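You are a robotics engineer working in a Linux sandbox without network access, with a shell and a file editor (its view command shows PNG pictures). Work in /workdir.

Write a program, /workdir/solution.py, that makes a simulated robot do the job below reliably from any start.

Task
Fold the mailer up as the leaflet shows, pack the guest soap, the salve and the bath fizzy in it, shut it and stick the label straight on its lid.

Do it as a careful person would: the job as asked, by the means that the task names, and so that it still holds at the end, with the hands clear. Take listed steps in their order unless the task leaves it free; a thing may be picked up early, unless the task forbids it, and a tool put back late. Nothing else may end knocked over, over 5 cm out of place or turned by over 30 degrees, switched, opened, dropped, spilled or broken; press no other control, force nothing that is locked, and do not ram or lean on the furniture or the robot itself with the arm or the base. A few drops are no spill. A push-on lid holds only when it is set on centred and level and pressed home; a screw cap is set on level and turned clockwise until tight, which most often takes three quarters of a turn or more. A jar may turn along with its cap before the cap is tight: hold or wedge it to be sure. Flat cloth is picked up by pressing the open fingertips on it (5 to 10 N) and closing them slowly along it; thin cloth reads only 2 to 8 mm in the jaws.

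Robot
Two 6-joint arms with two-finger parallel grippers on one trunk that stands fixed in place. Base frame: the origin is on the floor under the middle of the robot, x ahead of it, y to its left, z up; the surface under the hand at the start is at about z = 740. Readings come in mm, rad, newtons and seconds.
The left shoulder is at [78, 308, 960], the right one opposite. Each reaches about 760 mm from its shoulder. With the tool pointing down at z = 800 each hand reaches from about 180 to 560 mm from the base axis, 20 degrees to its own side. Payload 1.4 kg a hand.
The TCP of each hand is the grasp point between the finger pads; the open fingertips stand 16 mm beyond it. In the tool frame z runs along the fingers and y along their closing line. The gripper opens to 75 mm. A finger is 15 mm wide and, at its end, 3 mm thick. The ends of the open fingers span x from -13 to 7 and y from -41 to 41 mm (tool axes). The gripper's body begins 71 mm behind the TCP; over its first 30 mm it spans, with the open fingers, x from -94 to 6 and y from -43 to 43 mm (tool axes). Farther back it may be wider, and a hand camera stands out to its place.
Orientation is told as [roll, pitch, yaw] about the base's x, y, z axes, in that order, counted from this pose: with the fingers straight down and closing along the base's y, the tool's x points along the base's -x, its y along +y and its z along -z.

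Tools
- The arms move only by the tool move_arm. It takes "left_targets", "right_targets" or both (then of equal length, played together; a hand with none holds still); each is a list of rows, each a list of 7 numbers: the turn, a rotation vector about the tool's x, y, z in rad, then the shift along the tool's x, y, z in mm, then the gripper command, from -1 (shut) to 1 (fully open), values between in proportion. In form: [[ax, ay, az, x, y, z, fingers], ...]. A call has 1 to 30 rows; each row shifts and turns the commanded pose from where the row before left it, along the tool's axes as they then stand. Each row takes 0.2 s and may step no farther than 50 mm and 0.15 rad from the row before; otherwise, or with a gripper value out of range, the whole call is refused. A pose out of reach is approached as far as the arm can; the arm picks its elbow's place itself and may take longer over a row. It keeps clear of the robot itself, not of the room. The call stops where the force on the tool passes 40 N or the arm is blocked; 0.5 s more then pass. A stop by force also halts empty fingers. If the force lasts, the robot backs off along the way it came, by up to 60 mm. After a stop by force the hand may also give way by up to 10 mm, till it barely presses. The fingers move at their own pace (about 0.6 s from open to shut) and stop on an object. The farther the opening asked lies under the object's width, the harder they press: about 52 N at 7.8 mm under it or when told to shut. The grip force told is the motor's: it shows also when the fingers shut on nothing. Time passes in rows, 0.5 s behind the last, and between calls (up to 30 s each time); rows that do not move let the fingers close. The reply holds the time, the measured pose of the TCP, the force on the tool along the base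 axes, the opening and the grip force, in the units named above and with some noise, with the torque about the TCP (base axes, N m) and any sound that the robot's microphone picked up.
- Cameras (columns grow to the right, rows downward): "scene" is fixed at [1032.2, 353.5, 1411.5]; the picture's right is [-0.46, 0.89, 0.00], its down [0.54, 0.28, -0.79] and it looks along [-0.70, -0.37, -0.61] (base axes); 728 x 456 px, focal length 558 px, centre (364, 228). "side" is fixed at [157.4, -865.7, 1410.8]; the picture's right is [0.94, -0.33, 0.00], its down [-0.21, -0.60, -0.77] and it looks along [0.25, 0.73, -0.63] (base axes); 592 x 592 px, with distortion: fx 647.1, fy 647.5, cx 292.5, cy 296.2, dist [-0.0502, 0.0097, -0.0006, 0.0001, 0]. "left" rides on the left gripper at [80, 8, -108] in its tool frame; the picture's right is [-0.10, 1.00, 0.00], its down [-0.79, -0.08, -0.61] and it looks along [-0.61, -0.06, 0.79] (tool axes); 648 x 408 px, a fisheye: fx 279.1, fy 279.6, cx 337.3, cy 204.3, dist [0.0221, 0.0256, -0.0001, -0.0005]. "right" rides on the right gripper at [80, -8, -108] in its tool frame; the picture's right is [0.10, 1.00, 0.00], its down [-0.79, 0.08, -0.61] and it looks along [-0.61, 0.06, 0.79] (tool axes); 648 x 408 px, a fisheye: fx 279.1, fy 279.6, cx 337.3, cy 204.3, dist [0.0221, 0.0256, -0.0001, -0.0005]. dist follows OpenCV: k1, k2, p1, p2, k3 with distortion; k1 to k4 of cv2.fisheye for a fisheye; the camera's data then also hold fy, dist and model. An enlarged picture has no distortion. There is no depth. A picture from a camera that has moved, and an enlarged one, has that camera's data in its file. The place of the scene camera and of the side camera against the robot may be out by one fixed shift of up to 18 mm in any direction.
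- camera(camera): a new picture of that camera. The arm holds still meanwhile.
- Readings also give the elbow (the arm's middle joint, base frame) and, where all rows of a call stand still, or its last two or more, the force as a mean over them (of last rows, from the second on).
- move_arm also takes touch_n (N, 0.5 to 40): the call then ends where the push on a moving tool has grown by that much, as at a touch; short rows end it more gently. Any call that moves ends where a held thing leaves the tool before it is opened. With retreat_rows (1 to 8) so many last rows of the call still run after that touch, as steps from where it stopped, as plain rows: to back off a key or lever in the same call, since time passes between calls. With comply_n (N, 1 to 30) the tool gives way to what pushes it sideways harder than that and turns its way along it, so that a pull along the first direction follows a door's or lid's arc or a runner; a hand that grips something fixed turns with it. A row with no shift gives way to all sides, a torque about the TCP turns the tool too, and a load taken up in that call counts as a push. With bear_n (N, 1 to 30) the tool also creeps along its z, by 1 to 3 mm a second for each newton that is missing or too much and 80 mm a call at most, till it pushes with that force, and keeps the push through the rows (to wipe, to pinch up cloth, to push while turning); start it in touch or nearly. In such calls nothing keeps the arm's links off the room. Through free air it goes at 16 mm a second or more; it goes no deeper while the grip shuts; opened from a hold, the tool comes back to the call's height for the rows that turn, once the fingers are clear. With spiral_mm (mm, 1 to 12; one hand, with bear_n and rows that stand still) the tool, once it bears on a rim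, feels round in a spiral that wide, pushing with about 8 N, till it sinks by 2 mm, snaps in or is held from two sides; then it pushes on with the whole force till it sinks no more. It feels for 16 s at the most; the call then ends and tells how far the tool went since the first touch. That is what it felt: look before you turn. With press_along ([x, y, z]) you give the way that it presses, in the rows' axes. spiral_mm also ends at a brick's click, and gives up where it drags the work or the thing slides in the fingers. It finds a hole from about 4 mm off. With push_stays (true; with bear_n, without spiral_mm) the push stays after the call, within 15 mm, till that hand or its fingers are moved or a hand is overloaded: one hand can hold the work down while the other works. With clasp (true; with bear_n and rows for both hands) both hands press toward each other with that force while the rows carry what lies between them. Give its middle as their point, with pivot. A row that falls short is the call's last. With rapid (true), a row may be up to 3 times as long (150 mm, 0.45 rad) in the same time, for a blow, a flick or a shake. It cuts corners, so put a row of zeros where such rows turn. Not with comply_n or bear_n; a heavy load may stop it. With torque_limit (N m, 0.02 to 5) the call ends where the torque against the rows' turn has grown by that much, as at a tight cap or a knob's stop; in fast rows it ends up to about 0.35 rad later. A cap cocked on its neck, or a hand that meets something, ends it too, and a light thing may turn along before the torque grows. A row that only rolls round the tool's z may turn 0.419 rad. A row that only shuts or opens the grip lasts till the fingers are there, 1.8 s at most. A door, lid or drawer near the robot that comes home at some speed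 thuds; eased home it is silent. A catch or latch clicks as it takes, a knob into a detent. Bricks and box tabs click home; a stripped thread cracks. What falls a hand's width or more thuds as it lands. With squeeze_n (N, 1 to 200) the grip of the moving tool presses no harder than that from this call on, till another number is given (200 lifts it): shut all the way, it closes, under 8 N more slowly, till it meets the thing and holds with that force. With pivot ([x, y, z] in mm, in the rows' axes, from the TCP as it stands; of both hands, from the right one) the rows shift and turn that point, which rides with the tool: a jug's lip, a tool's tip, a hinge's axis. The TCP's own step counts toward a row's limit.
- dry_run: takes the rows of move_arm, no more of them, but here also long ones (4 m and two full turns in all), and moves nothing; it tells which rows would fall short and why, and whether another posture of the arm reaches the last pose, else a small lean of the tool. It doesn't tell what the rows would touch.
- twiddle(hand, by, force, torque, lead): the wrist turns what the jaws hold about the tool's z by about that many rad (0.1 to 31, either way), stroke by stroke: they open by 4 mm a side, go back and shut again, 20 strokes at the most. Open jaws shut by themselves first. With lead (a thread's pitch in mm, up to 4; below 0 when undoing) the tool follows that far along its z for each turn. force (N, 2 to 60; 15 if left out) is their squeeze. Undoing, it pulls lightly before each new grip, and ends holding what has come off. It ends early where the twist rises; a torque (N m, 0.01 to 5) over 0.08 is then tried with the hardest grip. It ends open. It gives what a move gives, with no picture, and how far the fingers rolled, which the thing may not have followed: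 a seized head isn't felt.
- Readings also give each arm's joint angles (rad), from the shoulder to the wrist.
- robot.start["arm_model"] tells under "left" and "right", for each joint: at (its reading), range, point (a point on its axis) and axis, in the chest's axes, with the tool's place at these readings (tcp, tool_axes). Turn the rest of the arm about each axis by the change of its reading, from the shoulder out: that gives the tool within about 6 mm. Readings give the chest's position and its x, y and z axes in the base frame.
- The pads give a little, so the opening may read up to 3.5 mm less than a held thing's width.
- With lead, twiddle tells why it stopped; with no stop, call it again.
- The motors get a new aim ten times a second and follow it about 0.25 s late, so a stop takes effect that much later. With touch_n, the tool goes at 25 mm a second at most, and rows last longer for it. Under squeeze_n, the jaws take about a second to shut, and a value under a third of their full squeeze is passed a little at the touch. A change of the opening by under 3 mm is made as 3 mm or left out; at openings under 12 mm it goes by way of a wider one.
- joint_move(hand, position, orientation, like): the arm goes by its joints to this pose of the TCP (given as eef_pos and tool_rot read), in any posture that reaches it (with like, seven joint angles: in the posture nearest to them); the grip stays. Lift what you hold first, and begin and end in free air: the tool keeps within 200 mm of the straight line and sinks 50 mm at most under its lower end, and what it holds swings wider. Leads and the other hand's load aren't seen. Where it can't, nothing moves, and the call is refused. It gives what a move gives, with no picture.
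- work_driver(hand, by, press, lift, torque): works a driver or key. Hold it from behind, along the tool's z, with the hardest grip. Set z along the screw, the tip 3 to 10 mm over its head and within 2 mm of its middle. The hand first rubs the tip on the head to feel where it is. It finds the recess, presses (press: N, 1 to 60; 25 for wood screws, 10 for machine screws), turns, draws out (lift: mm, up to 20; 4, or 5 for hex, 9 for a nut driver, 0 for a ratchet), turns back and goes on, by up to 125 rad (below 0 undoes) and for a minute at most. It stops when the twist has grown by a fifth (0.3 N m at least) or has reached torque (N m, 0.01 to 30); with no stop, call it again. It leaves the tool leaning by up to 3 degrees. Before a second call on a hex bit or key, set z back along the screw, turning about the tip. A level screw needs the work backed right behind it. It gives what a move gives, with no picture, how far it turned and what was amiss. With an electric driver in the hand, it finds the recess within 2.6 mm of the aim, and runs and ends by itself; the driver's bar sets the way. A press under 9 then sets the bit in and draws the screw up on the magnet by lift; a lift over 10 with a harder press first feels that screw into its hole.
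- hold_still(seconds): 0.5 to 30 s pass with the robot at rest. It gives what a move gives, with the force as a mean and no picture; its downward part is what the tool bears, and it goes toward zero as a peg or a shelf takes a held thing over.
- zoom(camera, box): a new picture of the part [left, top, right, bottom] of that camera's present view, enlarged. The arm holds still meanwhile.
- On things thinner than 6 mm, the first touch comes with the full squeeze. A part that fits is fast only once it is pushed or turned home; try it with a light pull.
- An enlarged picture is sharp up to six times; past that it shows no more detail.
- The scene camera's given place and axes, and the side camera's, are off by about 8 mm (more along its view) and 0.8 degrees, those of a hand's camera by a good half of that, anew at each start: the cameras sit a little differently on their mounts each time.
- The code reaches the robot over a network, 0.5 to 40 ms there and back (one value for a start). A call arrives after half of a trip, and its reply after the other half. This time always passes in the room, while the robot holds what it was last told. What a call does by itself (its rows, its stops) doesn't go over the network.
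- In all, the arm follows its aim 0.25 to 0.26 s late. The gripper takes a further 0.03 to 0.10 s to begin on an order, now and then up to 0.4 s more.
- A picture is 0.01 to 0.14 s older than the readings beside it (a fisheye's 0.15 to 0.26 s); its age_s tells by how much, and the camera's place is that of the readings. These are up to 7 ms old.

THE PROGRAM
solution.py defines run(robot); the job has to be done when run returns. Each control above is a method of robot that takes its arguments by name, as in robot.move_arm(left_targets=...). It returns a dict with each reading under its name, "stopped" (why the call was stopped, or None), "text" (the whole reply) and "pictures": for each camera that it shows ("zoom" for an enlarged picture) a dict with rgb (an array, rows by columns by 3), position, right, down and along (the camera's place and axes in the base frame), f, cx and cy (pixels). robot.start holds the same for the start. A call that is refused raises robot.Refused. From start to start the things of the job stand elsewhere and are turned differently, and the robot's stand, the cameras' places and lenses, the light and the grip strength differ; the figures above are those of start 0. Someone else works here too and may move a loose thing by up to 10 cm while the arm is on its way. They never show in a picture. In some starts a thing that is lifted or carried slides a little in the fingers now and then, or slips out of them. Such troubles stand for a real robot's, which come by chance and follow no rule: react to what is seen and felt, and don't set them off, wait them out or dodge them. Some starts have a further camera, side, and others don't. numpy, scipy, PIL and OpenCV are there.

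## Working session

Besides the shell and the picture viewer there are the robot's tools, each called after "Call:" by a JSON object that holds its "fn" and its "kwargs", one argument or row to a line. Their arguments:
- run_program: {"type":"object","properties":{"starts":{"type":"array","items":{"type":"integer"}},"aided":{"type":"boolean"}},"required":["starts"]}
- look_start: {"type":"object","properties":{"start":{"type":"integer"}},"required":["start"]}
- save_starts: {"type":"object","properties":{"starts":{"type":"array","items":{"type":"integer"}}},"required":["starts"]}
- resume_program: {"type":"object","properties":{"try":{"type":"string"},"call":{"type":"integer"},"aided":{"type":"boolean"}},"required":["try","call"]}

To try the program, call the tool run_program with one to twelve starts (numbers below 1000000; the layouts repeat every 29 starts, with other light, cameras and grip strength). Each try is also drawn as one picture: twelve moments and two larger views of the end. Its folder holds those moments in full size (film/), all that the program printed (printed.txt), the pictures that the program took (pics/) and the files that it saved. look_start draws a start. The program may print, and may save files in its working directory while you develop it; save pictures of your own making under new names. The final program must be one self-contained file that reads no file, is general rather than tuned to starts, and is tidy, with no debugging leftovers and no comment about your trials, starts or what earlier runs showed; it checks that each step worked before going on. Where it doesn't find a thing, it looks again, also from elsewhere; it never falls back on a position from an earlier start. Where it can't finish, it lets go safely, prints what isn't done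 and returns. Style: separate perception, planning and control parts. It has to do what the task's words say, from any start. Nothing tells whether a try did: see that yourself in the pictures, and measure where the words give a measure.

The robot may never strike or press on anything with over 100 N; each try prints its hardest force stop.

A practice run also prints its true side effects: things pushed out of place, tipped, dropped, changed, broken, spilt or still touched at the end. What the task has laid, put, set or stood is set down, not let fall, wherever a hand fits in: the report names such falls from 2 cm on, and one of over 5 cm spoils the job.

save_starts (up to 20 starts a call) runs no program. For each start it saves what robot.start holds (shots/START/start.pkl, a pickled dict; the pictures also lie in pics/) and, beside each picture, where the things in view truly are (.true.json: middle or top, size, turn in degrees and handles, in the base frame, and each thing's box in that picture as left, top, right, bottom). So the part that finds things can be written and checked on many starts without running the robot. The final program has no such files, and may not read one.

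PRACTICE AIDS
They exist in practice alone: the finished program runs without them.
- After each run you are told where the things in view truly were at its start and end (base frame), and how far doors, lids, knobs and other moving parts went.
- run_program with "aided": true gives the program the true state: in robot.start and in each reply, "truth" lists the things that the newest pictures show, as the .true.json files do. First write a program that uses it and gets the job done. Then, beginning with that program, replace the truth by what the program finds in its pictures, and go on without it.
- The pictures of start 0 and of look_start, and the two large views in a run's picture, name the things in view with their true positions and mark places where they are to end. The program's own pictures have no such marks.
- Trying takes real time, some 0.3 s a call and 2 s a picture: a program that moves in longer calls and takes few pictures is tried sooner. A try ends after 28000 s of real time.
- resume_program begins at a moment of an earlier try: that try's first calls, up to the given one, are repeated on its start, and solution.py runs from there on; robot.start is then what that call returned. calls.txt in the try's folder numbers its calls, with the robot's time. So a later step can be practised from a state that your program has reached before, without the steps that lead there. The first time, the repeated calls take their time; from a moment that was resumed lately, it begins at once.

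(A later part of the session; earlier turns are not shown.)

```bash
cd /workdir && cat src/20_arm.py src/40_plan.py src/42_room.py
```

```text
# ======================================================================================
# The arms: kinematics, and what lies between their readings and the truth
# ======================================================================================

JOINT_LOW = np.array([-2.583, -1.536, 0.36, -1.536, 0.2, -2.059])    # short of a straight elbow or wrist
JOINT_HIGH = np.array([3.019, 2.059, 3.054, 1.536, 3.107, 2.059])
JOINT_STIFFNESS = np.array([240.0, 300.0, 280.0, 30.0, 18.0, 15.0])
JOINT_LEVER = np.array([350.0, 300.0, 280.0, 200.0, 170.0, 130.0])   # about how far the hand goes per rad
SHOULDER = np.array([60.0, -300.0, 960.0])
UPPER_ARM, FOREARM, FOREARM_BEND, WRIST_LINK = 264.0, 252.24, 0.2402, 74.3
TIP_FROM_TCP = np.array([-5.0, 0.0, 16.0])
TIP_FROM_WRIST = np.array([44.0, 0.0, 166.1]) + TIP_FROM_TCP
FULL_GAP, TIP_WIDTH, TIP_THICKNESS = 75.0, 12.0, 2.5
MIRROR = np.diag([1.0, -1.0, 1.0, 1.0])


def as_right(hand, frame):
    """The left arm is the mirror image of the right one."""
    return MIRROR @ frame @ MIRROR if hand == "left" else frame


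def joint_angles(hand, tip):
    """The six joint angles for a fingertip pose; the elbow is straight where it is too far."""
    tip = as_right(hand, tip)
    across, _, along = tip[:3, :3].T
    wrist = apply(tip, -TIP_FROM_WRIST) - SHOULDER
    outward = unit([wrist[0], wrist[1], 0])
    normal = np.array([-outward[1], outward[0], 0])
    pitch = np.arctan2(along @ outward, along[2]) % (2 * np.pi)
    swivel = np.cos(pitch) * outward - [0, 0, np.sin(pitch)]
    reach = wrist @ outward - WRIST_LINK * np.sin(pitch) - 20
    height = wrist[2] - WRIST_LINK * np.cos(pitch)
    elbow = np.arccos(np.clip((reach ** 2 + height ** 2 - UPPER_ARM ** 2 - FOREARM ** 2)
                              / (2 * UPPER_ARM * FOREARM), -1, 1))
    shoulder = np.arctan2(reach, height) - np.arctan2(FOREARM * np.sin(elbow),
                                                      UPPER_ARM + FOREARM * np.cos(elbow))
    return np.array([np.arctan2(outward[1], outward[0]), shoulder, elbow + FOREARM_BEND,
                     pitch - shoulder - elbow - FOREARM_BEND,
                     np.pi / 2 - np.arcsin(np.clip(along @ normal, -1, 1)),
                     np.arctan2(-swivel @ tip[:3, 1], swivel @ across)])


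def joint_margin(hand, tip):
    """How far (rad) the nearest joint is from its end; below zero the pose is out of reach."""
    angles = joint_angles(hand, tip)
    return min((angles - JOINT_LOW).min(), (JOINT_HIGH - angles).min())


def arm_chain(angles):
    """Fingertip pose of the right arm, and a point on and the direction of each joint's axis."""
    links = ((0, 0, 0), (20, 0, 0), (0, 0, UPPER_ARM), (-60, 0, 245), (0, 0, WRIST_LINK), (0, 0, 0))
    point, axes, points, directions = SHOULDER, np.eye(3), [], []
    for link, axis, angle in zip(links, (2, 1, 1, 1, 0, 2), angles - [0, 0, 0, 0, np.pi / 2, 0]):
        point = point + axes @ link
        points.append(point)
        directions.append(axes[:, axis])
        axes = axes @ rotation(np.eye(3)[axis] * angle)
    return pose(point + axes @ TIP_FROM_WRIST, axes), np.array(points), np.array(directions)


def within_reach(hand, tip):
    """This pose, or the nearest one that the joints allow."""
    angles = np.clip(joint_angles(hand, tip), JOINT_LOW + 0.01, JOINT_HIGH - 0.01)
    return as_right(hand, arm_chain(angles)[0])


def gravity_torques(angles):
    """Roughly what the arm's own weight puts on each joint (N m)."""
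    tip, points, directions = arm_chain(angles)
    centres = np.array([points[0], points[1:3].mean(0), points[2:4].mean(0),
                        points[4] - 50 * directions[4], points[4], apply(tip, (-39, 0, -116))])
    weights = np.triu(np.tile([0, 13.7, 9.8, 4.5, 3.9, 5.9], (6, 1)))
    moments = (weights @ centres - weights.sum(1)[:, None] * points) / 1000
    return moments[:, 0] * directions[:, 1] - moments[:, 1] * directions[:, 0]


def pushing(hand, tip, force):
    """The pose to aim at so that the soft joints make fingertips held at `tip` exert `force`."""
    angles = joint_angles(hand, tip)
    rest, points, directions = arm_chain(angles)
    levers = np.cross(directions, rest[:3, 3] - points) / 1000
    torques = levers @ (np.asarray(force) * (1, SIDE[hand], 1))
    return tip @ as_right(hand, inverse(rest) @ arm_chain(angles + torques / JOINT_STIFFNESS)[0])


class ArmModel:
    """Joint offsets, sag and play of one arm, and how its base and its camera really sit."""

    SPREAD = np.r_[0.5, 1, 1, 4, 3, 3,                 # joint offsets, degrees
                   0.01, 0.1, 0.15, 0.5, 0.5, 0.01,    # sag, degrees per N m
                   0.01, 0.01, 0.01, 0.25, 0.25, 0.01, # play, degrees
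                   15, 15, 10, 0.4, 0.4, 0.4,          # base, mm and degrees
                   3, 3, 3, 0.5, 0.5, 0.5]             # camera, mm and degrees

    def __init__(self, hand, mount):
        self.hand = hand
        self.mount = mount
        self.errors = np.zeros(len(self.SPREAD))

    def tip_at(self, angles, torques):
        offset, sag, play, base, _ = self.errors.reshape(5, 6)
        tip = arm_chain(angles + np.radians(offset + sag * torques + play * np.tanh(torques / 0.1)))[0]
        tilt = rotation(np.radians(base[3:]))
        return as_right(self.hand, pose(SHOULDER - tilt @ SHOULDER + base[:3], tilt) @ tip)

    def camera_on(self, tip):
        slip = self.errors[-6:]
        return tip @ self.mount @ pose(slip[:3], rotation(np.radians(slip[3:])))

    def true_pose(self, read):
        angles = joint_angles(self.hand, read)
        nominal = as_right(self.hand, arm_chain(angles)[0])
        return read @ inverse(nominal) @ self.tip_at(angles, gravity_torques(angles))

    def read_pose(self, true):
        read = true
        for _ in range(4):
            read = read @ inverse(self.true_pose(read)) @ true
        return read


def calibrate(models, sightings, blank):
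    """Fit the arm models to (hand, read pose, camera pose in the box frame) triples.

    Returns the blank's frame and the root mean square of what is left unexplained (mm).
    """
    postures = [joint_angles(hand, read) for hand, read, _ in sightings]
    torques = [gravity_torques(angles) for angles in postures]

    def misfit(x):
        for hand, share in zip(HANDS, x[3:].reshape(2, -1)):
            models[hand].errors = share * ArmModel.SPREAD
        box, rows = on_table(*x[:3]), []
        for (hand, _, seen), angles, torque in zip(sightings, postures, torques):
            gap = inverse(box @ seen) @ models[hand].camera_on(models[hand].tip_at(angles, torque))
            rows += [apply(gap, (0, 0, 150)) - (0, 0, 150), 150 * rotation_vector(gap[:3, :3])]
        return np.r_[np.ravel(rows) / 0.4, x[3:]]

    fit = least_squares(misfit, np.r_[place_of(blank), np.zeros(2 * len(ArmModel.SPREAD))],
                        loss="soft_l1", f_scale=2.5, max_nfev=25, ftol=1e-4)
    left_over = misfit(fit.x)[:6 * len(sightings)] * 0.4
    return on_table(*fit.x[:3]), float(np.sqrt(np.mean(left_over ** 2)))


# ======================================================================================
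# Planning
# ======================================================================================

OVERFOLD = 142.0    # card that is held this far over springs back to nearly square
SETTING_TIME = 5.0  # s for which a crease is held bent
DRAG_EXCESS = 1.3   # fingertips creep on the card that they drag
THRUST = 12.0       # N against a cut edge, so that friction can lift it
ELBOW_ROOM = 25.0   # what an arm keeps free around it on its way
FORK = 40.0         # opening of a hand that has one finger under a panel and one over it


def sprung_back(degrees):
    """Where a crease comes to rest after it was held at this angle."""
    return 0.61 * degrees - 3.5


def grip(position, heading=-90.0, lean=(0.0, 0.0)):
    """A fingertip pose.

    With the fingers straight down, `heading` is the direction (degrees from X) in which the
    camera stands out; the hand is then leant over its tips by `lean` degrees towards X and Y.
    """
    upright = np.array([[cosd(heading), sind(heading), 0], [sind(heading), -cosd(heading), 0],
                        [0, 0, -1]]).T
    return pose(position, rotation(np.radians([-lean[1], lean[0], 0])) @ upright)


def rest_pose(hand):
    return grip((290, -SIDE[hand] * 310, TABLE_Z + 220), 180)


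def survey_poses(hand, blank):
    """Varied poses from which a hand's camera sees most of the flat blank."""
    side = SIDE[hand]
    x, y, _ = apply(blank, (0, 30, 0))
    frame = on_table(np.clip(x, 320, 420), y, -90)
    wishes = [(0, 30, 150, 0, (0, 0)), (60, 20, 105, 0, (40, 0)), (90, -10, 105, 60, (35, -10)),
              (0, -10, 115, 110, (10, 10)), (-40, 10, 105, 50, (-15, 0)), (0, 40, 110, 10, (0, -25)),
              (90, 30, 105, -50, (15, -10)), (60, 0, 110, -30, (20, 20)), (-30, 10, 105, 20, (30, 10))]
    poses = []
    for aside, ahead, up, turn, lean in wishes:
        for back in range(0, 200, 20):
            wish = frame @ grip((side * (aside + back), ahead - 0.6 * back, up), -90 + side * turn,
                                (side * lean[0], lean[1]))
            if joint_margin(hand, wish) > 0.2:
                poses.append(wish)
                break
    return poses


HAND_BALLS = np.array([(91, -8, -131, 21), (45, -8, -135, 8), (-45, 0, -58, 14), (-39, 0, -135, 30),
                       (-39, 0, -175, 34), *((x, y, -92, 14) for x in (-79, -39, 1) for y in (-33, 33))])
FINGER_BALLS = np.array([(0, 0, -5, 6), (-4, 0, -18, 11), (0, 4, -38, 10), (-22, 4, -38, 10), (0, 10, -62, 14),
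                         (-36, 8, -60, 14), (-70, 10, -74, 14)])


def arm_balls(hand, angles, opening=None, bare=0.0):
    """Balls (x, y, z, radius) that fill an arm; with an opening also its fingers, but for `bare` mm."""
    tip, joints, axes = arm_chain(angles)
    balls = HAND_BALLS if opening is None else np.vstack(
        [HAND_BALLS] + [(FINGER_BALLS + (0, opening / 2, 0, 0)) * (1, side, 1, 1) for side in (-1, 1)])
    balls = balls[balls[:, 2] < -bare]
    forearm = joints[3] + np.outer((0, 60, 120, 180), rotation(FOREARM_BEND * axes[2]) @ unit(joints[2] - joints[3]))
    centres = np.vstack([apply(tip, balls[:, :3]), joints[4] - 58 * axes[4], joints[2], forearm])
    return np.c_[centres * (1, SIDE[hand], 1), np.r_[balls[:, 3], 38, 45, 46, 36, 36, 36]]


def mailer_balls(box, angles):
    """Small balls that cover the mailer."""
    frames = panel_frames(angles)
    centres = np.vstack([apply(box @ frames[name], panel.samples()) for name, panel in PANELS.items()])
    return np.c_[centres, np.full(len(centres), 3.0)]


def other_arm_balls(hand, tip, opening):
    """Balls round an arm as the other one has to see it: the robot keeps its arms well apart."""
    return arm_balls(hand, joint_angles(hand, tip), opening) + (0, 0, 0, 10)


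def gap_between(balls, others):
    return (cdist(balls[:, :3], others[:, :3]) - balls[:, 3:] - others[:, 3]).min()


def box_distance(points, centre, half):
    beyond = np.abs(points - centre) - half
    return np.linalg.norm(np.maximum(beyond, 0), axis=-1) + np.minimum(beyond.max(-1), 0)


class Room:
    """What stands around the mailer, each thing as a frame on the table."""

    def __init__(self, feeder, tray, leaflet, edge):
        self.feeder, self.tray, self.leaflet, self.edge = feeder, tray, leaflet, edge

    def clearance(self, points):
        """Distance from the feeder, the tray with its goods, the leaflet and the robot's trunk."""
        return np.min([box_distance(apply(inverse(self.feeder), points), 0, (60, 60, 76)),
                       box_distance(apply(inverse(self.feeder), points), (0, -60, 75), (30, 25, 1)),
                       box_distance(apply(inverse(self.tray), points), 0, (85, 110, 30)),
                       apply(inverse(self.leaflet), points) @ (0, -cosd(20), sind(20)),
                       box_distance(points, (0, 0, 821), (157, 440, 33))], 0)

    def free(self, balls):
        return (np.minimum(self.clearance(balls[:, :3]), balls[:, 2] - TABLE_Z) - balls[:, 3]).min()

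    def margin(self, hand, tip):
        """How much room (mm) an arm has at this pose; a degree to a joint's end counts as 2 mm."""
        return min(self.free(arm_balls(hand, joint_angles(hand, tip))), 2 * np.degrees(joint_margin(hand, tip)))

    def route(self, hand, start, goal, opening, obstacles):
        """Poses on a short way through the joints' space that keeps off the room and the obstacles."""
        def clearance(angles):
            balls = arm_balls(hand, angles, opening)
            return min(self.free(balls), gap_between(balls, obstacles))

        def steps(*corners):
            return np.vstack([np.linspace(a, b, 2 + int(np.abs((b - a) * JOINT_LEVER).max() / 18))[1:]
                              for a, b in zip(corners, corners[1:])])

        first, last = (joint_angles(hand, within_reach(hand, tip)) for tip in (start, goal))
        at_first, at_last = clearance(first), clearance(last)
        detours = np.random.default_rng(0).normal(size=(150, 6)) * np.linspace(0, 160, 150)[:, None] / JOINT_LEVER
        best, shortfall = None, np.inf
        for detour in detours:
            way = steps(first, *(np.clip(first + share * (last - first) + detour, JOINT_LOW + 0.1, JOINT_HIGH - 0.05)
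                                 for share in (0.2, 0.8)), last)
            count, worst = np.arange(len(way)), 0.0
            wanted = np.minimum(ELBOW_ROOM, np.minimum(at_first + 2 * count, at_last + 2 * count[::-1]) - 2)
            for index in np.argsort(count % 5, kind="stable"):
                worst = max(worst, wanted[index] - clearance(way[index]))
                if worst >= shortfall:
                    break
            else:
                best, shortfall = way, worst
                if worst == 0:
                    break
        return [as_right(hand, arm_chain(angles)[0]) for angles in best[-3::-2][::-1]] + [goal], shortfall
```

```bash
cd /workdir && cat exp/dev.py exp/e38.py tmp/d11.py tmp/h4.py; cat last.sh; cat des.py
```

```text
import pickle, base64, zlib
np.set_printoptions(suppress=True, linewidth=170, precision=1)
SHORT={'front wall':'front','back wall':'back','lid':'lid'}
def tname(n):
    n=n.replace('mailer ','')
    return SHORT.get(n,n.replace('wall top','top').replace(' wall','').replace('lid wing','flap').replace('lid ','').replace('tuck flap','tuck'))
def abbr(n): return ''.join(w[0] for w in n.split()) if ' ' in n else n
class Counter:
    def __init__(s,robot,n=0): s._r=robot; s.n=n; s.start=robot.start; s.Refused=robot.Refused; s.truth=robot.start.get('truth',[]); s.log=open('log.txt','w')
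    def __getattr__(s,k):
        f=getattr(s._r,k)
        def g(**kw):
            r=f(**kw); s.n+=1
            if 'truth' in r: s.truth=r['truth']
            extra=[l for l in r['text'].split('\n') if not l.startswith(('left_','right_','clock','chest','left joints','right joints','taken','stops so far','hardest press')) and 'times;' not in l]
            if extra and k!='dry_run': say('   [%d]'%s.n,' | '.join(extra)[:220])
            if 'passed its limit' in (r.get('stopped') or '') and ABORT[0]: raise SystemExit('force stop')
            return r
        return g
ABORT=[True]
LOG=[]
def say(*a):
    LOG.append(" ".join(str(x) for x in a).replace("np.float64","")); open('log.txt','w').write('\n'.join(LOG)+'\n')
print=say
def tangles(job): return {tname(t['name']):t['now'] for t in job.rig.robot.truth if 'now' in t}
def tbox(job):
    for t in job.rig.robot.truth:
        if t['name']=='mailer': return np.array([*t['centre'],t['yaw'],t['tilt']])
def status(job,tag,hands=HANDS):
    r=job.rig
    say(tag,*[f"{h[0].upper()}{apply(inverse(job.box),r.tip(h)[:3,3])} F{(r.force(h)@job.box[:3,:3]).round(0)} g{r.gap(h)}" for h in hands],'|',' '.join(f'{abbr(k)}={v:.0f}' for k,v in tangles(job).items() if abs(v)>0.5),'| box',tbox(job))
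NP=[0]
def peek(job,tag,at=(0,0,30),rad=150,cams=None):
    ims=[]
    for c in cams or job.rig.fixed:
        v=job.rig.look(c,None if c in HANDS else apply(job.box,np.array(at)+rad*np.r_[np.eye(3),-np.eye(3)]*[1,1,.6]))
        ims.append(cv2.resize(v.rgb,(int(v.size[0]*400/v.size[1]),400),interpolation=cv2.INTER_AREA))
    NP[0]+=1; cv2.imwrite(f'p{NP[0]:02d}_{tag}.png',np.hstack(ims)[:,:,::-1].astype(np.uint8))
def checkpoint(job,name):
    job.rig.wait(); r=job.rig
    lens={k:{**v.__dict__,'rgb':None} for k,v in r.lenses.items()}
    st=dict(n=r.robot.n,rig={k:v for k,v in r.__dict__.items() if k not in('robot','lenses','models')},lens=lens,models={h:m.__dict__ for h,m in r.models.items()},job={k:v for k,v in job.__dict__.items() if k!='rig'})
    pickle.dump(st,open(f'ck_{name}.pkl','wb')); say('CHECKPOINT',name,'call',r.robot.n)
def make(cls,d): o=cls.__new__(cls); o.__dict__.update(d); return o
def begin(robot):
    if not STATE: return Job(Counter(robot))
    st=pickle.loads(zlib.decompress(base64.b64decode(STATE)))
    rig=make(Rig,st['rig']); rig.robot=Counter(robot,st['n']); rig.lenses={k:make(View,v) for k,v in st['lens'].items()}; rig.models={k:make(ArmModel,v) for k,v in st['models'].items()}
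    job=make(Job,st['job']); job.rig=rig; return job
def fing(p,gap,toward):
    """pose such that the inner face of the finger on the `toward` side is at p's position"""
    s=np.sign(p[:3,1]@np.array(toward,float)); return p@pose((0,-s*gap/2,0))
def mv(job,speed=60,L=None,R=None,**kw):
    paths={}
    for h,pp in(('left',L),('right',R)):
        if pp is None: continue
        if not isinstance(pp,list): pp=[pp]
        g=job.rig.opening[h]; out=[]
        for p in pp:
            if isinstance(p,tuple): p,g=p
            m=joint_margin(h,job.box@p)
            if m<0.03: say('  !! margin',h,round(m,2),joint_angles(h,job.box@p).round(2).tolist())
            out.append((job.box@p,g))
        paths[h]=out
    return job.rig.move(paths,speed,**kw)
def tr(job,L=None,R=None,g=0):
    return job.travel({h:job.box@p for h,p in(('left',L),('right',R)) if p is not None},g)
def refind(job):
    ps=[]
    for h in HANDS:
        v=job.rig.look(h); s=locate_camera(v,job.box)
        if s is not None: b=v.pose@inverse(s); ps.append(place_of(b)); say(' refind',h,place_of(b),round(b[2,3],1))
    job.box=on_table(*np.mean(ps,0))
REC=[]
_play=Rig.play
def play(self,aims,**o):
    r=_play(self,aims,**o)
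    for h in aims: REC.append((h,self.command[h],self.read(h),self.force(h),np.array(self.readings[h+'_ft_torque']),r))
    pickle.dump(REC,open('rec.pkl','wb')); return r
Rig.play=play

def push(job,h,p,F): return inverse(job.box)@pushing(h,job.box@p,job.box[:3,:3]@np.array(F,float))
def anchor(job,h):
    r=job.rig; r.wait(); d=r.read(h)[:3,3]-r.command[h][:3,3]; z=r.command[h][:3,2]; r.command[h]=r.command[h].copy(); r.command[h][:3,3]+=z*(d@z); return round(float(d@z),1)
def tsee(job,name,cam='side'):
    c=apply(job.box,[*PANELS[name].outline.mean(0),10]); job.rig.look(cam,c+60*np.r_[np.eye(3),-np.eye(3)]); return tangles(job).get(name)
def edge_lift(job,h,name,pt,out,angs,force,lean,G,heading,side=0,speed=30,log=True):
    out=np.array([*out,0.]); lat=np.cross([0,0,1],out)
    def F(a,f,ex=0,z=0.5):
        fr=panel_frames(a)[name]; p=apply(fr,[*pt,0.5])+ex*out+[0,0,z-0.5]
        return push(job,h,fing(grip(p,heading,(out*lean+lat*side)[:2]),G,out),-f*fr[:3,:3]@out)
    k='R' if h=='right' else 'L'
    tr(job,**{k:F({},0,5,50)},g=G); mv(job,80,**{k:F({},0,5,7)}); mv(job,25,**{k:F({},0,5,-0.7)})
    mv(job,25,**{k:[F({},2,0,-0.7),F({},force,0,0)]}); status(job,name+' push',[h])
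    for a in angs:
        mv(job,speed,**{k:[F(b,force) for b in a]})
        if log: status(job,str(a[-1].values())[12:-1],[h])
    mv(job,100,**{k:[F(angs[-1][-1],0),F(angs[-1][-1],0,20,8)]}); status(job,'free',[h]); job.rig.wait(5); status(job,'wait',[])
    mv(job,100,**{k:F(angs[-1][-1],0,20,70)})
def dry(job,h,poses):
    r=job.rig; t=[p@pose(-TIP_FROM_TCP) for p in [r.command[h]]+poses]
    rows=[[*rotation_vector(s[:3,:3]).tolist(),*s[:3,3].tolist(),-1.] for s in(inverse(a)@b for a,b in zip(t,t[1:]))]
    return r.robot.dry_run(**{h+'_targets':rows})
def close(job,tag,cam,at,rad=15):
    v=job.rig.look(cam,apply(job.box,np.array(at)+rad*np.r_[np.eye(3),-np.eye(3)])); NP[0]+=1; cv2.imwrite(f'p{NP[0]:02d}_{tag}.png',v.rgb[:,:,::-1].astype(np.uint8))

def truth_of(job,*names):
    fr=panel_frames(job.angles)
    for n in names:
        for cam,rad in(('side',15),('scene',15),('side',40),('scene',40)):
          if n not in tangles(job) and cam in job.rig.fixed:
            c=apply(job.box@fr[n],[*PANELS[n].outline.mean(0),0]); job.rig.look(cam,c+rad*np.r_[np.eye(3),-np.eye(3)])
        job.angles.update(tangles(job))
def true_observe(job,*names):
    truth_of(job,*names)
    if tbox(job) is None: job.rig.look('scene')
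    b=tbox(job); job.box=on_table(b[0]+BOXOFF[0],b[1]+BOXOFF[1],b[3]); say('observe',b)
BOXOFF=[0,-1]; PEEK=set()
def mark(job,tag,*names):
    truth_of(job,*names); job.angles.update(tangles(job)); status(job,f'{tag} t{job.rig.readings["clock"]:.0f} #{job.rig.robot.n}')
    if tag in PEEK or 'all' in PEEK: peek(job,tag,(0,20,60),190,list(job.rig.fixed)[-1:])
Job.mark=mark
import io
class Pk(pickle.Pickler):
    def persistent_id(s,o): return o.__name__ if isinstance(o,type) and globals().get(o.__name__) is o else None
class Up(pickle.Unpickler):
    def persistent_load(s,n): return globals()[n]
def checkpoint(job,name):
    job.rig.wait(); r=job.rig; rb=r.robot; r.robot=None
    for v in r.lenses.values(): v.rgb=None
    f=io.BytesIO(); Pk(f).dump(job); r.robot=rb
    pickle.dump(dict(n=rb.n,blob=f.getvalue()),open(f'ck_{name}.pkl','wb')); say('CHECKPOINT',name,'call',rb.n)
_begin=begin
def begin(robot):
    st=pickle.loads(zlib.decompress(base64.b64decode(STATE))) if STATE else {}
    if 'blob' not in st: return _begin(robot)
    job=Up(io.BytesIO(st['blob'])).load(); job.rig.robot=Counter(robot,st['n']); return job
def est(job,h):
    rig=job.rig; q=joint_angles(h,rig.read(h)); t,P,D=arm_chain(q); tau=(joint_angles(h,rig.command[h])-q)*JOINT_STIFFNESS
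    W=1/(np.radians([.2,.25,.2,.35,.25,.4])*JOINT_STIFFNESS)
    return ((np.linalg.lstsq(np.cross(D,t[:3,3]-P)/1000*W[:,None],tau*W,rcond=None)[0]*(1,SIDE[h],1))@job.box[:3,:3]).round()
def tipat(job,h): return apply(inverse(job.box),job.rig.tip(h)[:3,3])

def true_room(job,feeder,tray,leaf,edge): job.room=Room(on_table(*feeder),on_table(*tray),on_table(leaf,0,-90),edge)
def truth_of(job,*names):
    job.rig.look(list(job.rig.fixed)[-1]) if tbox(job) is None or FRESH[0] else None
    FRESH[0]=False; T={tname(t['name']):t for t in job.rig.robot.truth if 'now' in t}; job.angles.update(tangles(job)); b=tbox(job); B=on_table(b[0],b[1],b[3])
    for w in('front','back'):
        ears=[n for n in T if n.endswith(w+' ear') or w=='back' and 'flap' in n]
        if w not in T and ears:
            def err(a):
                fr=panel_frames(job.angles|{w:a}); return sum(np.linalg.norm(apply(B@fr[n],[*(PANELS[n].outline.min(0)+PANELS[n].outline.max(0))/2,1.5])-T[n]['centre'])**2 for n in ears)
            job.angles[w]=float(min(np.arange(0,140),key=err))
FRESH=[True]
def true_observe(job,*names):
    FRESH[0]=True; truth_of(job); b=tbox(job); job.rebase(on_table(b[0]+BOXOFF[0],b[1]+BOXOFF[1],b[3])); say('observe',b,{n:job.angles.get(n) for n in names})
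Job.observe=true_observe
def run(robot):
    job=self=begin(robot); rig=job.rig
    PEEK.update(['ears','v7','lears','end'])
    G=job.box; job.set_walls(); job.observe(); job.mark('free'); checkpoint(job,'free'); job.take_front_wall('left',G); job.observe('back','front'); job.mark('stood'); checkpoint(job,'stood')
    job.fold_ears('right',142); job.observe('back'); job.mark('ears'); checkpoint(job,'ears')
    st=stand_back_wall(self.angles['back']); self.do('right',st[:2])
    for i in range(2,len(st)): self.go('right',st[i:i+1],30); job.mark(f'v{i}')
    close(job,'v','right',(95,0,45),40); checkpoint(job,'v')
    self.leave_front_wall('left'); FRESH[0]=True; job.mark('alone')
    job.fold_ears('left',115); job.observe(); job.mark('lears'); checkpoint(job,'lears')
    w=holding_ears(56); job.do('left',[w.but(back=60),w,w.but(opening=8),holding_ears()]); job.mark('pinch')
    job.withdraw('right',(0,0,5),(30,0,50)); FRESH[0]=True; job.mark('end'); checkpoint(job,'end')
import sys; sys.path.insert(0,'/workdir')
from des import *
rest=float(sys.argv[1]); mu=float(sys.argv[2]); y=float(sys.argv[3])
job=scene((385,y,-90),(538,y-364,-72),740,mu=(mu,.4,.35),k=2e-3,angles={'back':rest,'front':50,'right flap':7}); watch(job); G=on_table(385,y,-90)
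job.mark=lambda *a:0; job.take_front_wall('left',G); del job.mark; job.observe()
job.fold_ears('right',142); job.observe(); job.mark('ears')
job.play('right',stand_back_wall(job.angles['back']),'V')
job.leave_front_wall('left'); job.mark('alone')
job.fold_ears('left',115); job.observe(); job.mark('ears')
w=holding_ears(56); job.play('left',[w.but(back=60),w,w.but(opening=8),holding_ears()],'pinch')
job.withdraw('right',(0,0,5),(30,0,50)); job.mark('end')
import sys; sys.path.insert(0,'/workdir')
from des import *
room=Room(on_table(538,-426,-72),on_table(576,303,112),on_table(715,0,-90),250); B=on_table(385,-22,-90)
for wall in (62,72,84,96,108,120):
  for flap in(-7,0,12):
    print(wall,flap,[(int(room.margin('right',B@holding_flap(wall,flap,s).pose)),int(np.degrees(joint_margin('right',B@holding_flap(wall,flap,s).pose))),int(room.margin('right',B@leave_flap((wall,flap,s))[1].pose))) for s in(6,14,22,30,38,46)])
import pickle; L=pickle.load(open('tmp/layouts.pkl','rb')); print(type(L), L[0] if isinstance(L,list) else list(L.items())[0])
#!/bin/bash
# last.sh [cols] [width]: print log of the newest run, montage of its peeks in tmp/m.png
cd /workdir; D=$(ls -d runs/* | tail -1); echo $D $(date +%H:%M); cat $D/log.txt | cut -c1-230; tail -5 $D/printed.txt | cut -c1-200
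rm -f tmp/m.png; ls $D/p[0-9]*.png >/dev/null 2>&1 && python3 mont.py tmp/m.png ${1:-2} ${2:-800} $D/p[0-9]*.png
"""design helpers"""
from sim import *
from scipy.optimize import differential_evolution
np.set_printoptions(suppress=True, linewidth=170, precision=1)
FLIP=np.diag([-1.,1,1,1])
def mir(h,p): return p if h=='right' else FLIP@p@MIRROR
class Geo:
    joint=1
    def __init__(s,box,**kw):
        s.s=Sim(box=box,**kw); s.B=on_table(*box); m=s.s.m; m.geom_margin[m.geom_contype>1]=.045; m.opt.enableflags=0; m.opt.disableflags|=int(mujoco.mjtDisableBit.mjDSBL_MIDPHASE); m.body_margin[m.geom_bodyid[m.geom_contype>1]]=.045
        s.nm=[m.geom(i).name.rstrip('+-') for i in range(m.ngeom)]; s.q0=s.s.d.qpos.copy()
    def set(s,poses,angles):
        d=s.s.d; d.qpos[:]=s.q0; mg=99
        for i,h in enumerate(HANDS):
            if h in poses:
                p,g=poses[h]; p=s.B@p; d.qpos[8*i:8*i+6]=joint_angles(h,p)-[0,0,0,0,np.pi/2,0]; d.qpos[8*i+6:8*i+8]=g/2000; mg=min(mg,np.degrees(joint_margin(h,p)))
        for n,a in angles.items(): d.qpos[s.s.adr[s.s.names.index(n)]]=np.radians(a)
        mujoco.mj_kinematics(s.s.m,d); return mg
    def clear(s,poses,angles,ok=()):
        mg=s.set(poses,angles); m,d=s.s.m,s.s.d; mujoco.mj_collision(m,d); best=(30,''); ini=[h[0].upper() for h in poses]
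        for (a,b),x in zip(d.contact.geom,d.contact.dist*1000):
            k=sorted((s.nm[a],s.nm[b])); x-=15*(k[1][0] in 'LR')+10*(k[1]=='beam')
            if x<best[0]:
                if k[0][0] in ini and (k[1][0] in ini or k[1][0] not in 'LR') and not any(u in k[0] and v in k[1] for u,v in ok): best=(x,'/'.join(k))
        return min(best,(mg*1.5,'joint')) if s.joint else best
def search(geos,make,bounds,ok=(),seed=0,it=25,pop=8):
    def f(x,v=False):
        r=min((*g.clear(p,a,ok),i) for p,a in make(x) for i,g in enumerate(geos))
        return r if v else -r[0]
    r=differential_evolution(f,bounds,seed=seed,maxiter=it,popsize=pop,polish=False,tol=0); w=f(r.x,True)
    print(r.x.round(0),round(w[0],1),w[1:]); return r.x
WORK=[(380,-160,-90),(380,-10,-90)]; FLAT=[(290,-190,-90),(290,-10,-90),(335,-190,-90),(335,-10,-90)]
def margins(h,st,boxes):
    m,i,b=min((joint_margin(h,on_table(*b)@w.pose),i,b) for b in boxes for i,w in enumerate(for_hand(h,st)))
    return '' if m>.12 else f'!!margin {np.degrees(m):.0f} wp{i} {b} {np.degrees(joint_angles(h,on_table(*b)@for_hand(h,st)[i].pose)).round()}'
class D(Job):
    tips=False
    def __init__(s,**kw): s.sim=Sim(**kw); Job.__init__(s,s.sim); s.observe(); s.views=((-90,8),(0,8)); s.at=(60,0,70); s.span=190; s.boxes=WORK; s.snapping=()
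    def observe(s,*a): B=on_table(*place_of(s.sim.frame())); s.box=B if s.box is None else s.box; s.rebase(B); s.angles=s.sim.angles()
    def snap(s,tag): s.sim.snap(tag,s.views,s.at,s.span,250)
    def mark(s,tag,*a):
        print(s.sim.report(tag,s.tips),*[f'{h[0]}{apply(inverse(s.box),s.rig.tip(h)[:3,3])} g{s.rig.gap(h)}' for h in HANDS if s.tips==h[0].upper()])
        if tag in s.snapping: s.snap(tag)
    def play(s,h,st,tag='',each=False,snaps=(),**o):
        s.travel({h:s.path(h,st[:1])[0][0]},st[0].opening)
        for i,w in enumerate(st):
            s.go(h,[w],**o)
            if each and i>=each: print(' ',s.sim.report(f'{i}',h[0].upper()))
            if i in snaps or i-len(st) in snaps: s.snap(f'{tag}{i}')
        if tag: print(s.sim.report(tag),margins(h,st,s.boxes))
        return st
    def put(s,*b):
        a=s.sim.m.jnt_qposadr[s.sim.m.body('bottom').jntadr[0]]; s.sim.d.qpos[a:a+7]=[b[0]/1e3,b[1]/1e3,.74,cosd(b[2]/2),0,0,sind(b[2]/2)]; s.rig.wait(); s.observe()
def scene(box,feeder,leaf,tray=None,**kw):
    j=D(box=box,feeder=feeder,leaf=leaf,**{'k':1.6e-3,'mu':(1.7,.5,.5),**kw}); j.room=Room(on_table(*feeder),on_table(*(tray or (450,box[1]+350,0))),on_table(leaf,box[1],-90),100); return j
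import traceback
def watch(job):
    mv=job.rig.move
    def f(paths,*a,**k):
        r=mv(paths,*a,**k); bad={k:v for k,v in job.sim.hits.items() if k[:3] in('LIM','FOR') or ('fin' not in k and v>.2)}
        if bad:
            fr=[x for x in traceback.extract_stack() if x.filename.endswith('lib.py')]
            print('   !',bad,'<'.join(x.name for x in fr[::-1]),fr[0].line[:50] if fr else '',[np.degrees(joint_angles(h,p[-1][0])).round().astype(int).tolist() for h,p in paths.items()])
            for k in bad: del job.sim.hits[k]
        return r
    job.rig.move=f
```

```bash
cd /workdir && python3 - <<'E'
import re
p='src/45_folds.py'; s=open(p).read()
old=s[s.index('def plan_second_heave'):s.index('def leave_flap')]
new='''def plan_second_heave(room, hand, box):
    """The holds with which a hand takes the half-raised lid, bends it over, flattens the flap and lets it rest."""
    for wall, last, slant, flap in itertools.product(range(116, 80, -4), range(76, 89, 4), range(22, 51, 4), (24, 32, 40)):
        start, bent, slack = (56, flap, slant), (wall, -7, slant), (last, 0, slant)
        if has_room(room, hand, box, leave_flap(slack) + swing_lid(bent, slack) + swing_lid(start, bent), 10):
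            return start, bent, slack
    raise Failure("the back wall can't be bent over here")


'''
open(p,'w').write(s.replace(old,new))
E
python3 build.py exp/e38.py runs/049_start3/ck_caught.pkl && cat > tmp/h5.py <<'E'
import sys; sys.path.insert(0,'/workdir')
from des import *
import time
room=Room(on_table(538,-426,-72),on_table(576,303,112),on_table(715,0,-90),250)
for b in [(385,-22),(385,-60),(400,0),(372,-30)]:
    t=time.time(); print(b,plan_second_heave(room,'right',on_table(*b,-90)),round(time.time()-t,1))
E
python3 tmp/h5.py
```

```text
resume at call 111
(385, -22) ((56, 24, 22), (116, -7, 22), (76, 0, 22)) 0.0
(385, -60) ((56, 24, 26), (116, -7, 26), (80, 0, 26)) 0.2
(400, 0) ((56, 24, 22), (116, -7, 22), (76, 0, 22)) 0.0
(372, -30) ((56, 24, 22), (116, -7, 22), (76, 0, 22)) 0.0
```

Call:
{"fn": "resume_program", "kwargs": {
  "try": "049_start3",
  "call": 111,
  "aided": true
}}

```text
start 3: the program ran to its end; ended at 291 s after 64 calls; force stops 0; side effects: wj mailer left front ear is still touched; wj mailer left back ear is still touched; picture: runs/062_start3/film.png
truly, at the start (base frame, mm): mailer middle [417.0, -44.0, 741.0], turned -102.0 degrees; guest soap middle [525.0, 282.0, 757.0], turned 115.0 degrees; mailer inside top [420.0, -45.0, 743.0], turned -102.0 degrees; salve middle [602.0, 278.0, 756.0], turned 107.0 degrees; bath fizzy middle [620.0, 357.0, 756.0], turned -68.0 degrees; label middle [502.0, -438.0, 815.0], turned -72.0 degrees; body wash bottle middle [249.0, 667.0, 1155.0], turned 3.0 degrees; body wash bottle middle [368.0, 668.0, 1155.0], turned -3.0 degrees; body lotion bottle middle [249.0, 666.0, 842.0], turned 0.0 degrees; body wash bottle middle [309.0, 713.0, 1155.0], turned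 -1.0 degrees; body lotion bottle middle [132.0, 661.0, 842.0], turned 1.0 degrees; body lotion bottle middle [367.0, 664.0, 842.0], turned 1.0 degrees; body lotion bottle middle [310.0, 706.0, 842.0], turned 7.0 degrees; body wash bottle middle [426.0, 713.0, 1155.0], turned 7.0 degrees; body wash bottle middle [485.0, 672.0, 1155.0], turned 0.0 degrees; body lotion bottle middle [74.0, 706.0, 842.0], turned 5.0 degrees
truly, at the end (base frame, mm): mailer middle [387.0, -24.0, 741.0], turned -90.0 degrees; guest soap middle [525.0, 282.0, 757.0], turned 115.0 degrees; mailer inside top [391.0, -24.0, 743.0], turned -90.0 degrees; salve middle [602.0, 278.0, 756.0], turned 107.0 degrees; bath fizzy middle [620.0, 357.0, 756.0], turned -68.0 degrees; label middle [502.0, -438.0, 815.0], turned -72.0 degrees; mailer left front ear middle [355.0, 71.0, 769.0], turned to 89.2 degrees (shut 90.0, open 0.0); mailer left back ear middle [420.0, 71.0, 770.0], turned to 89.2 degrees (shut 90.0, open 0.0); mailer left outer wall middle [387.0, 104.0, 742.0], turned to 0.4 degrees (shut 90.0, open 0.0); mailer right lid wing middle [448.0, -132.0, 855.0], turned to 6.6 degrees (shut 90.0, open 0.0); mailer left wall top middle [387.0, 136.0, 742.0], turned to -0.0 degrees (shut 90.0, open 0.0); mailer right front ear middle [355.0, -120.0, 769.0], turned to 87.4 degrees (shut 90.0, open 0.0); mailer right back ear middle [421.0, -124.0, 770.0], turned to 78.7 degrees (shut 90.0, open 0.0); mailer left inner wall middle [387.0, 168.0, 742.0], turned to -0.0 degrees (shut 90.0, open 0.0); mailer front wall middle [331.0, -24.0, 770.0], turned to 89.5 degrees (shut 90.0, open 0.0); mailer right outer wall middle [387.0, -151.0, 742.0], turned to 0.1 degrees (shut 90.0, open 0.0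)
truly, parts that move: mailer right lid wing turns from 90 (shut) to 0 (open) degrees: 24.9 at the start, -6.2 to 24.9 on the way, 6.6 at the end; mailer left front ear turns from 90 (shut) to 0 (open) degrees: 0.4 at the start, 0.4 to 122.3 on the way, 89.2 at the end; mailer front wall turns from 90 (shut) to 0 (open) degrees: 44.8 at the start, 44.8 to 99.6 on the way, 89.5 at the end; mailer right back ear turns from 90 (shut) to 0 (open) degrees: 0.1 at the start, 0.1 to 136.5 on the way, 78.7 at the end; mailer left outer wall turns from 90 (shut) to 0 (open) degrees: 0.7 at the start, 0.4 to 1.6 on the way, 0.4 at the end; mailer lid turns from 90 (shut) to 0 (open) degrees: 4.4 at the start, -1.3 to 4.6 on the way, -1.2 at the end; mailer left wall top turns from 90 (shut) to 0 (open) degrees: -0 at the start, -0 to -0 on the way, -0 at the end; mailer right outer wall turns from 90 (shut) to 0 (open) degrees: 0.2 at the start, 0 to 0.2 on the way, 0.1 at the end
```

```bash
cd /workdir && ./last.sh 3 520
```

```text
runs/062_start3 12:22
swing (116, -7, 22) t171 #115 L[-76.  -82.4  32.5] F[-0.  0. -1.] g6.7 R[108.3   8.3 107.9] F[ 3.  6. -2.] g2.0 | rf=-6 front=49 lo=2 | box [382.  -5. 746. -91.   3.]
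front set t182 #118 L[-68.1 -45.   41. ] F[ 0. -2.  3.] g2.5 R[148.7  90.4 132.9] F[-3. -7. -0.] g50.4 | front=100 rf=7 lo=1 back=60 | box [389. -11. 745. -90.   3.]
observe [378. -12. 741. -91.   0.] {}
free t186 #121 L[-62.6 -91.2  72.8] F[ 3.  3. -3.] g44.0 R[155.9 100.2 132.9] F[-1. -7.  0.] g50.4 | rf=7 front=56 lo=1 | box [378. -12. 741. -91.   0.]
CHECKPOINT free call 122
observe [378. -12. 741. -91.   0.] {'front': 56.5}
pinched t190 #125 L[-58.  -72.   35.2] F[-4. -5.  7.] g2.5 R[155.9 100.1 132.9] F[-3. -7.  0.] g50.4 | rf=7 front=66 | box [379. -17. 742. -91.   0.]
stood t192 #126 L[-56.6 -47.5  44.7] F[-2. -4.  3.] g2.5 R[155.9 100.1 132.9] F[-3. -7.  0.] g50.4 | rf=7 front=96 back=58 | box [381. -17. 744. -91.   2.]
observe [387. -24. 741. -90.   0.] {'back': 57.9, 'front': 89.2}
stood t194 #129 L[-61.1 -58.5  39.5] F[-2.  3.  8.] g2.5 R[145.7  88.4 132.9] F[-2. -7.  2.] g50.4 | rf=7 front=89 back=58 | box [387. -24. 741. -90.   0.]
CHECKPOINT stood call 130
observe [387. -24. 741. -90.   0.] {'front': 89.2}
ear t208 #134 L[-60.8 -58.1  39.5] F[-2.  1.  7.] g2.5 R[ 69.1 -31.1  28.7] F[ 1. -1.  1.] g0.0 | rfe=150 front=89 back=58 | box [388. -24. 741. -90.   0.]
observe [388. -24. 741. -90.   0.] {'back': 57.9}
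ear t227 #139 L[-60.6 -59.1  39.5] F[-0.  0.  7.] g2.5 R[68.1 52.5 40.9] F[2. 0. 2.] g0.0 | rbe=136 rfe=88 front=89 back=52 rf=7 | box [387. -25. 741. -90.   0.]
observe [387. -25. 741. -90.   0.] {'back': 50.0}
ears t231 #141 L[-61.6 -58.1  39.5] F[-2.  0.  8.] g2.5 R[166.7  35.5 137. ] F[-1.  0. -4.] g0.0 | front=89 rf=7 rbe=79 | box [387. -25. 741. -90.   0.]
CHECKPOINT ears call 143
v2 t240 #146 L[-61.6 -58.1  39.4] F[-1. -0.  6.] g2.5 R[74.4 34.9 61.4] F[-1. -6.  6.] g24.1 | rbe=80 front=89 rfe=88 rf=7 back=52 | box [387. -25. 741. -90.   0.]
v3 t240 #147 L[-61.6 -58.1  39.4] F[-2. -1.  7.] g2.5 R[73.8 25.5 59.8] F[1. 3. 2.] g24.1 | rbe=80 rfe=88 front=89 rf=7 back=61 | box [387. -25. 741. -90.   0.]
v4 t241 #148 L[-61.6 -58.1  39.4] F[-1. -0.  7.] g2.5 R[74.  13.5 55.2] F[1. 1. 1.] g24.1 | rbe=80 rfe=88 front=89 rf=7 back=73 | box [387. -25. 741. -90.   0.]
v5 t242 #149 L[-61.6 -58.1  39.5] F[-1. -0.  6.] g2.5 R[75.6  3.5 48.3] F[0. 2. 3.] g24.1 | rbe=80 rfe=88 front=89 rf=7 back=84 | box [387. -25. 741. -90.   0.]
v6 t243 #150 L[-61.6 -58.   39.6] F[-1.  1.  7.] g2.5 R[74.2  0.6 46. ] F[-0.  3.  7.] g24.1 | rfe=90 rbe=81 front=89 rf=7 back=87 | box [387. -25. 741. -90.   0.]
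v7 t244 #151 L[-61.6 -57.7  39.5] F[-1. -1.  5.] g2.5 R[74.5  0.3 44.6] F[-1. -2. 14.] g23.8 | rfe=90 rbe=81 front=89 rf=7 back=87 | box [387. -25. 741. -90.   0.]
CHECKPOINT v call 154
alone t247 #156 L[-85.1 -61.4  70.1] F[ 2.  6. -2.] g44.0 R[74.5  0.3 44.7] F[ 0. -4. 13.] g23.5 | rfe=90 rbe=81 rf=7 front=89 back=87 | box [387. -25. 741. -90.   0.]
observe [387. -25. 741. -90.   0.] {'front': 89.4}
ear t260 #160 L[-83.4 -20.8  30.3] F[-4. -4.  1.] g0.0 R[74.5  0.4 44.6] F[ 0. -2. 15.] g23.5 | lfe=122 rfe=89 rbe=81 rf=7 front=90 | box [388. -24. 741. -91.   0.]
observe [388. -24. 741. -91.   0.] {'back': 86.9}
ear t278 #165 L[-81.7  22.4  34.9] F[-2. -3.  4.] g0.0 R[75.5  0.5 44.6] F[ 1. -1. 14.] g23.5 | lbe=114 rfe=89 rbe=80 lfe=71 rf=7 | box [387. -24. 741. -90.   0.]
observe [387. -24. 741. -90.   0.] {}
lears t281 #167 L[-174.6   29.4  130.3] F[ 1. -1. -4.] g0.0 R[75.5  0.2 44.6] F[ 0. -2. 14.] g23.5 | rfe=89 rbe=80 rf=7 front=90 back=87 lid=-1 | box [387. -24. 741. -90.   0.]
CHECKPOINT lears call 169
pinch t288 #171 L[-95.5   8.8   9. ] F[3. 3. 0.] g2.2 R[75.4  0.3 44.6] F[ 0. -3. 12.] g23.8 | lfe=89 lbe=89 rfe=89 rbe=80 rf=7 | box [387. -24. 741. -90.   0.]
end t290 #173 L[-95.6   8.8   9. ] F[2. 1. 2.] g2.2 R[103.7  -0.   97. ] F[-1.  1. -2.] g24.1 | lfe=89 lbe=89 rf=7 rfe=87 rbe=79 front=90 | box [387. -24. 741. -90.   0.]
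CHECKPOINT end call 175
```

View /workdir/tmp/m.png

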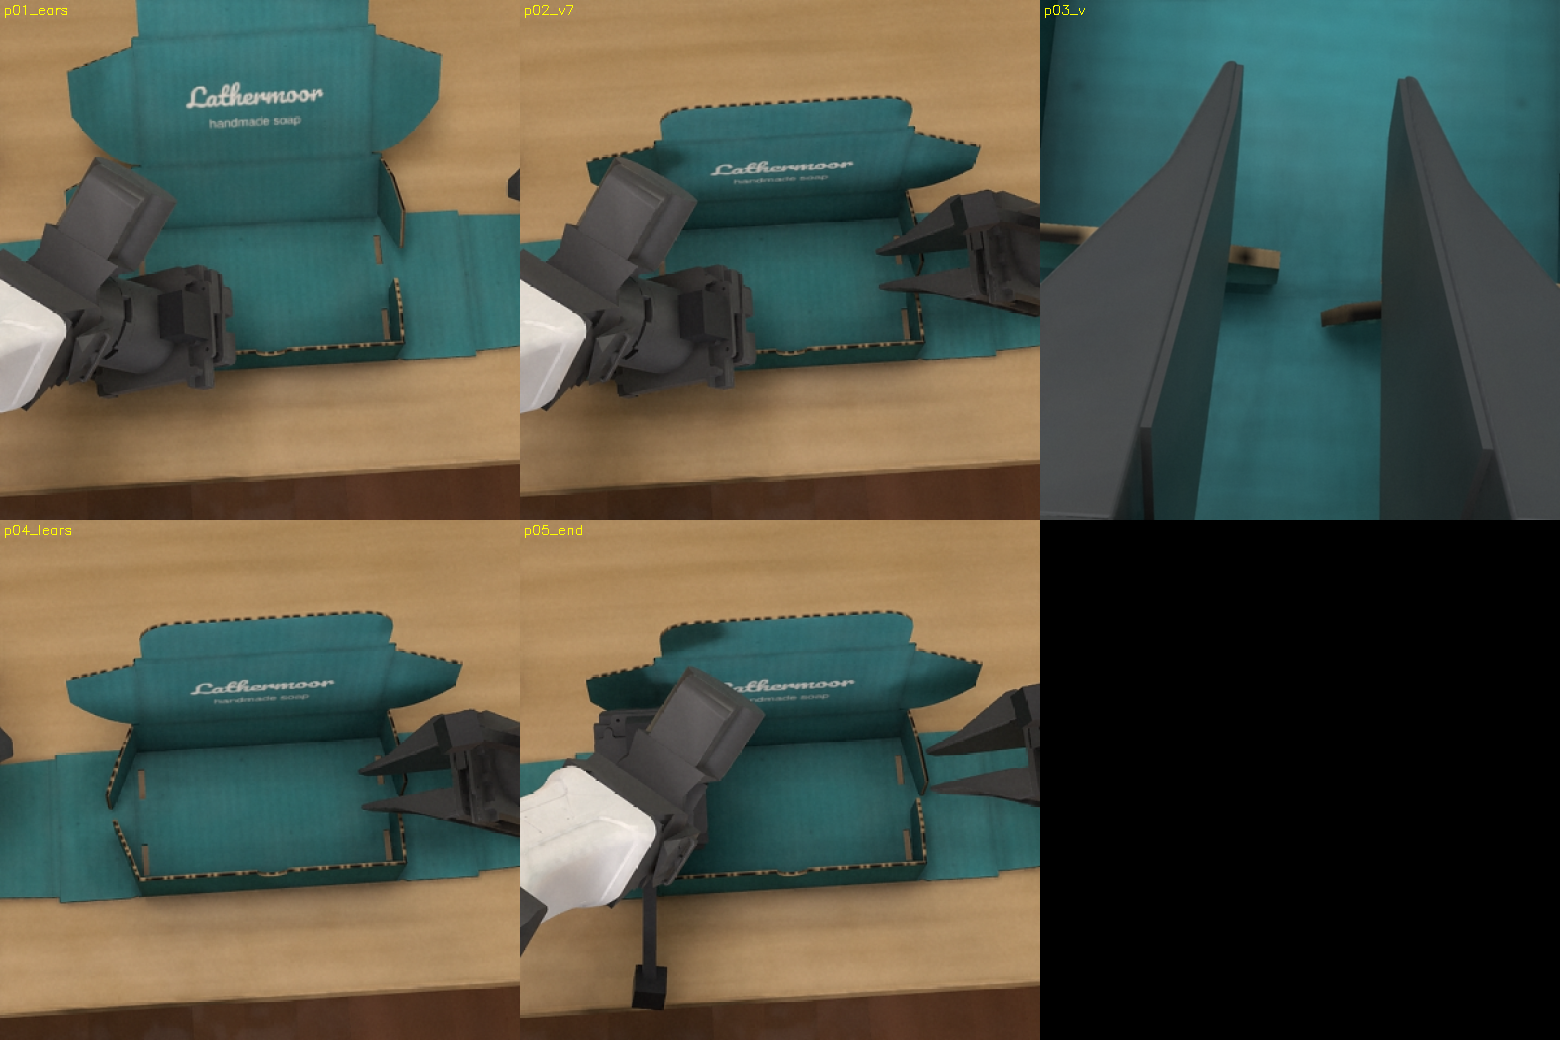

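```bash
cd /workdir
cat > exp/e39.py <<'E'
def run(robot):
    job=self=begin(robot); rig=job.rig
    PEEK.update(['rolled up','pinch','raised','rolled','done'])
    job.fold_side('right'); checkpoint(job,'raised'); job.observe(); job.roll_side('right'); checkpoint(job,'done')
E
python3 build.py exp/e39.py runs/062_start3/ck_end.pkl
```

```text
resume at call 175
```

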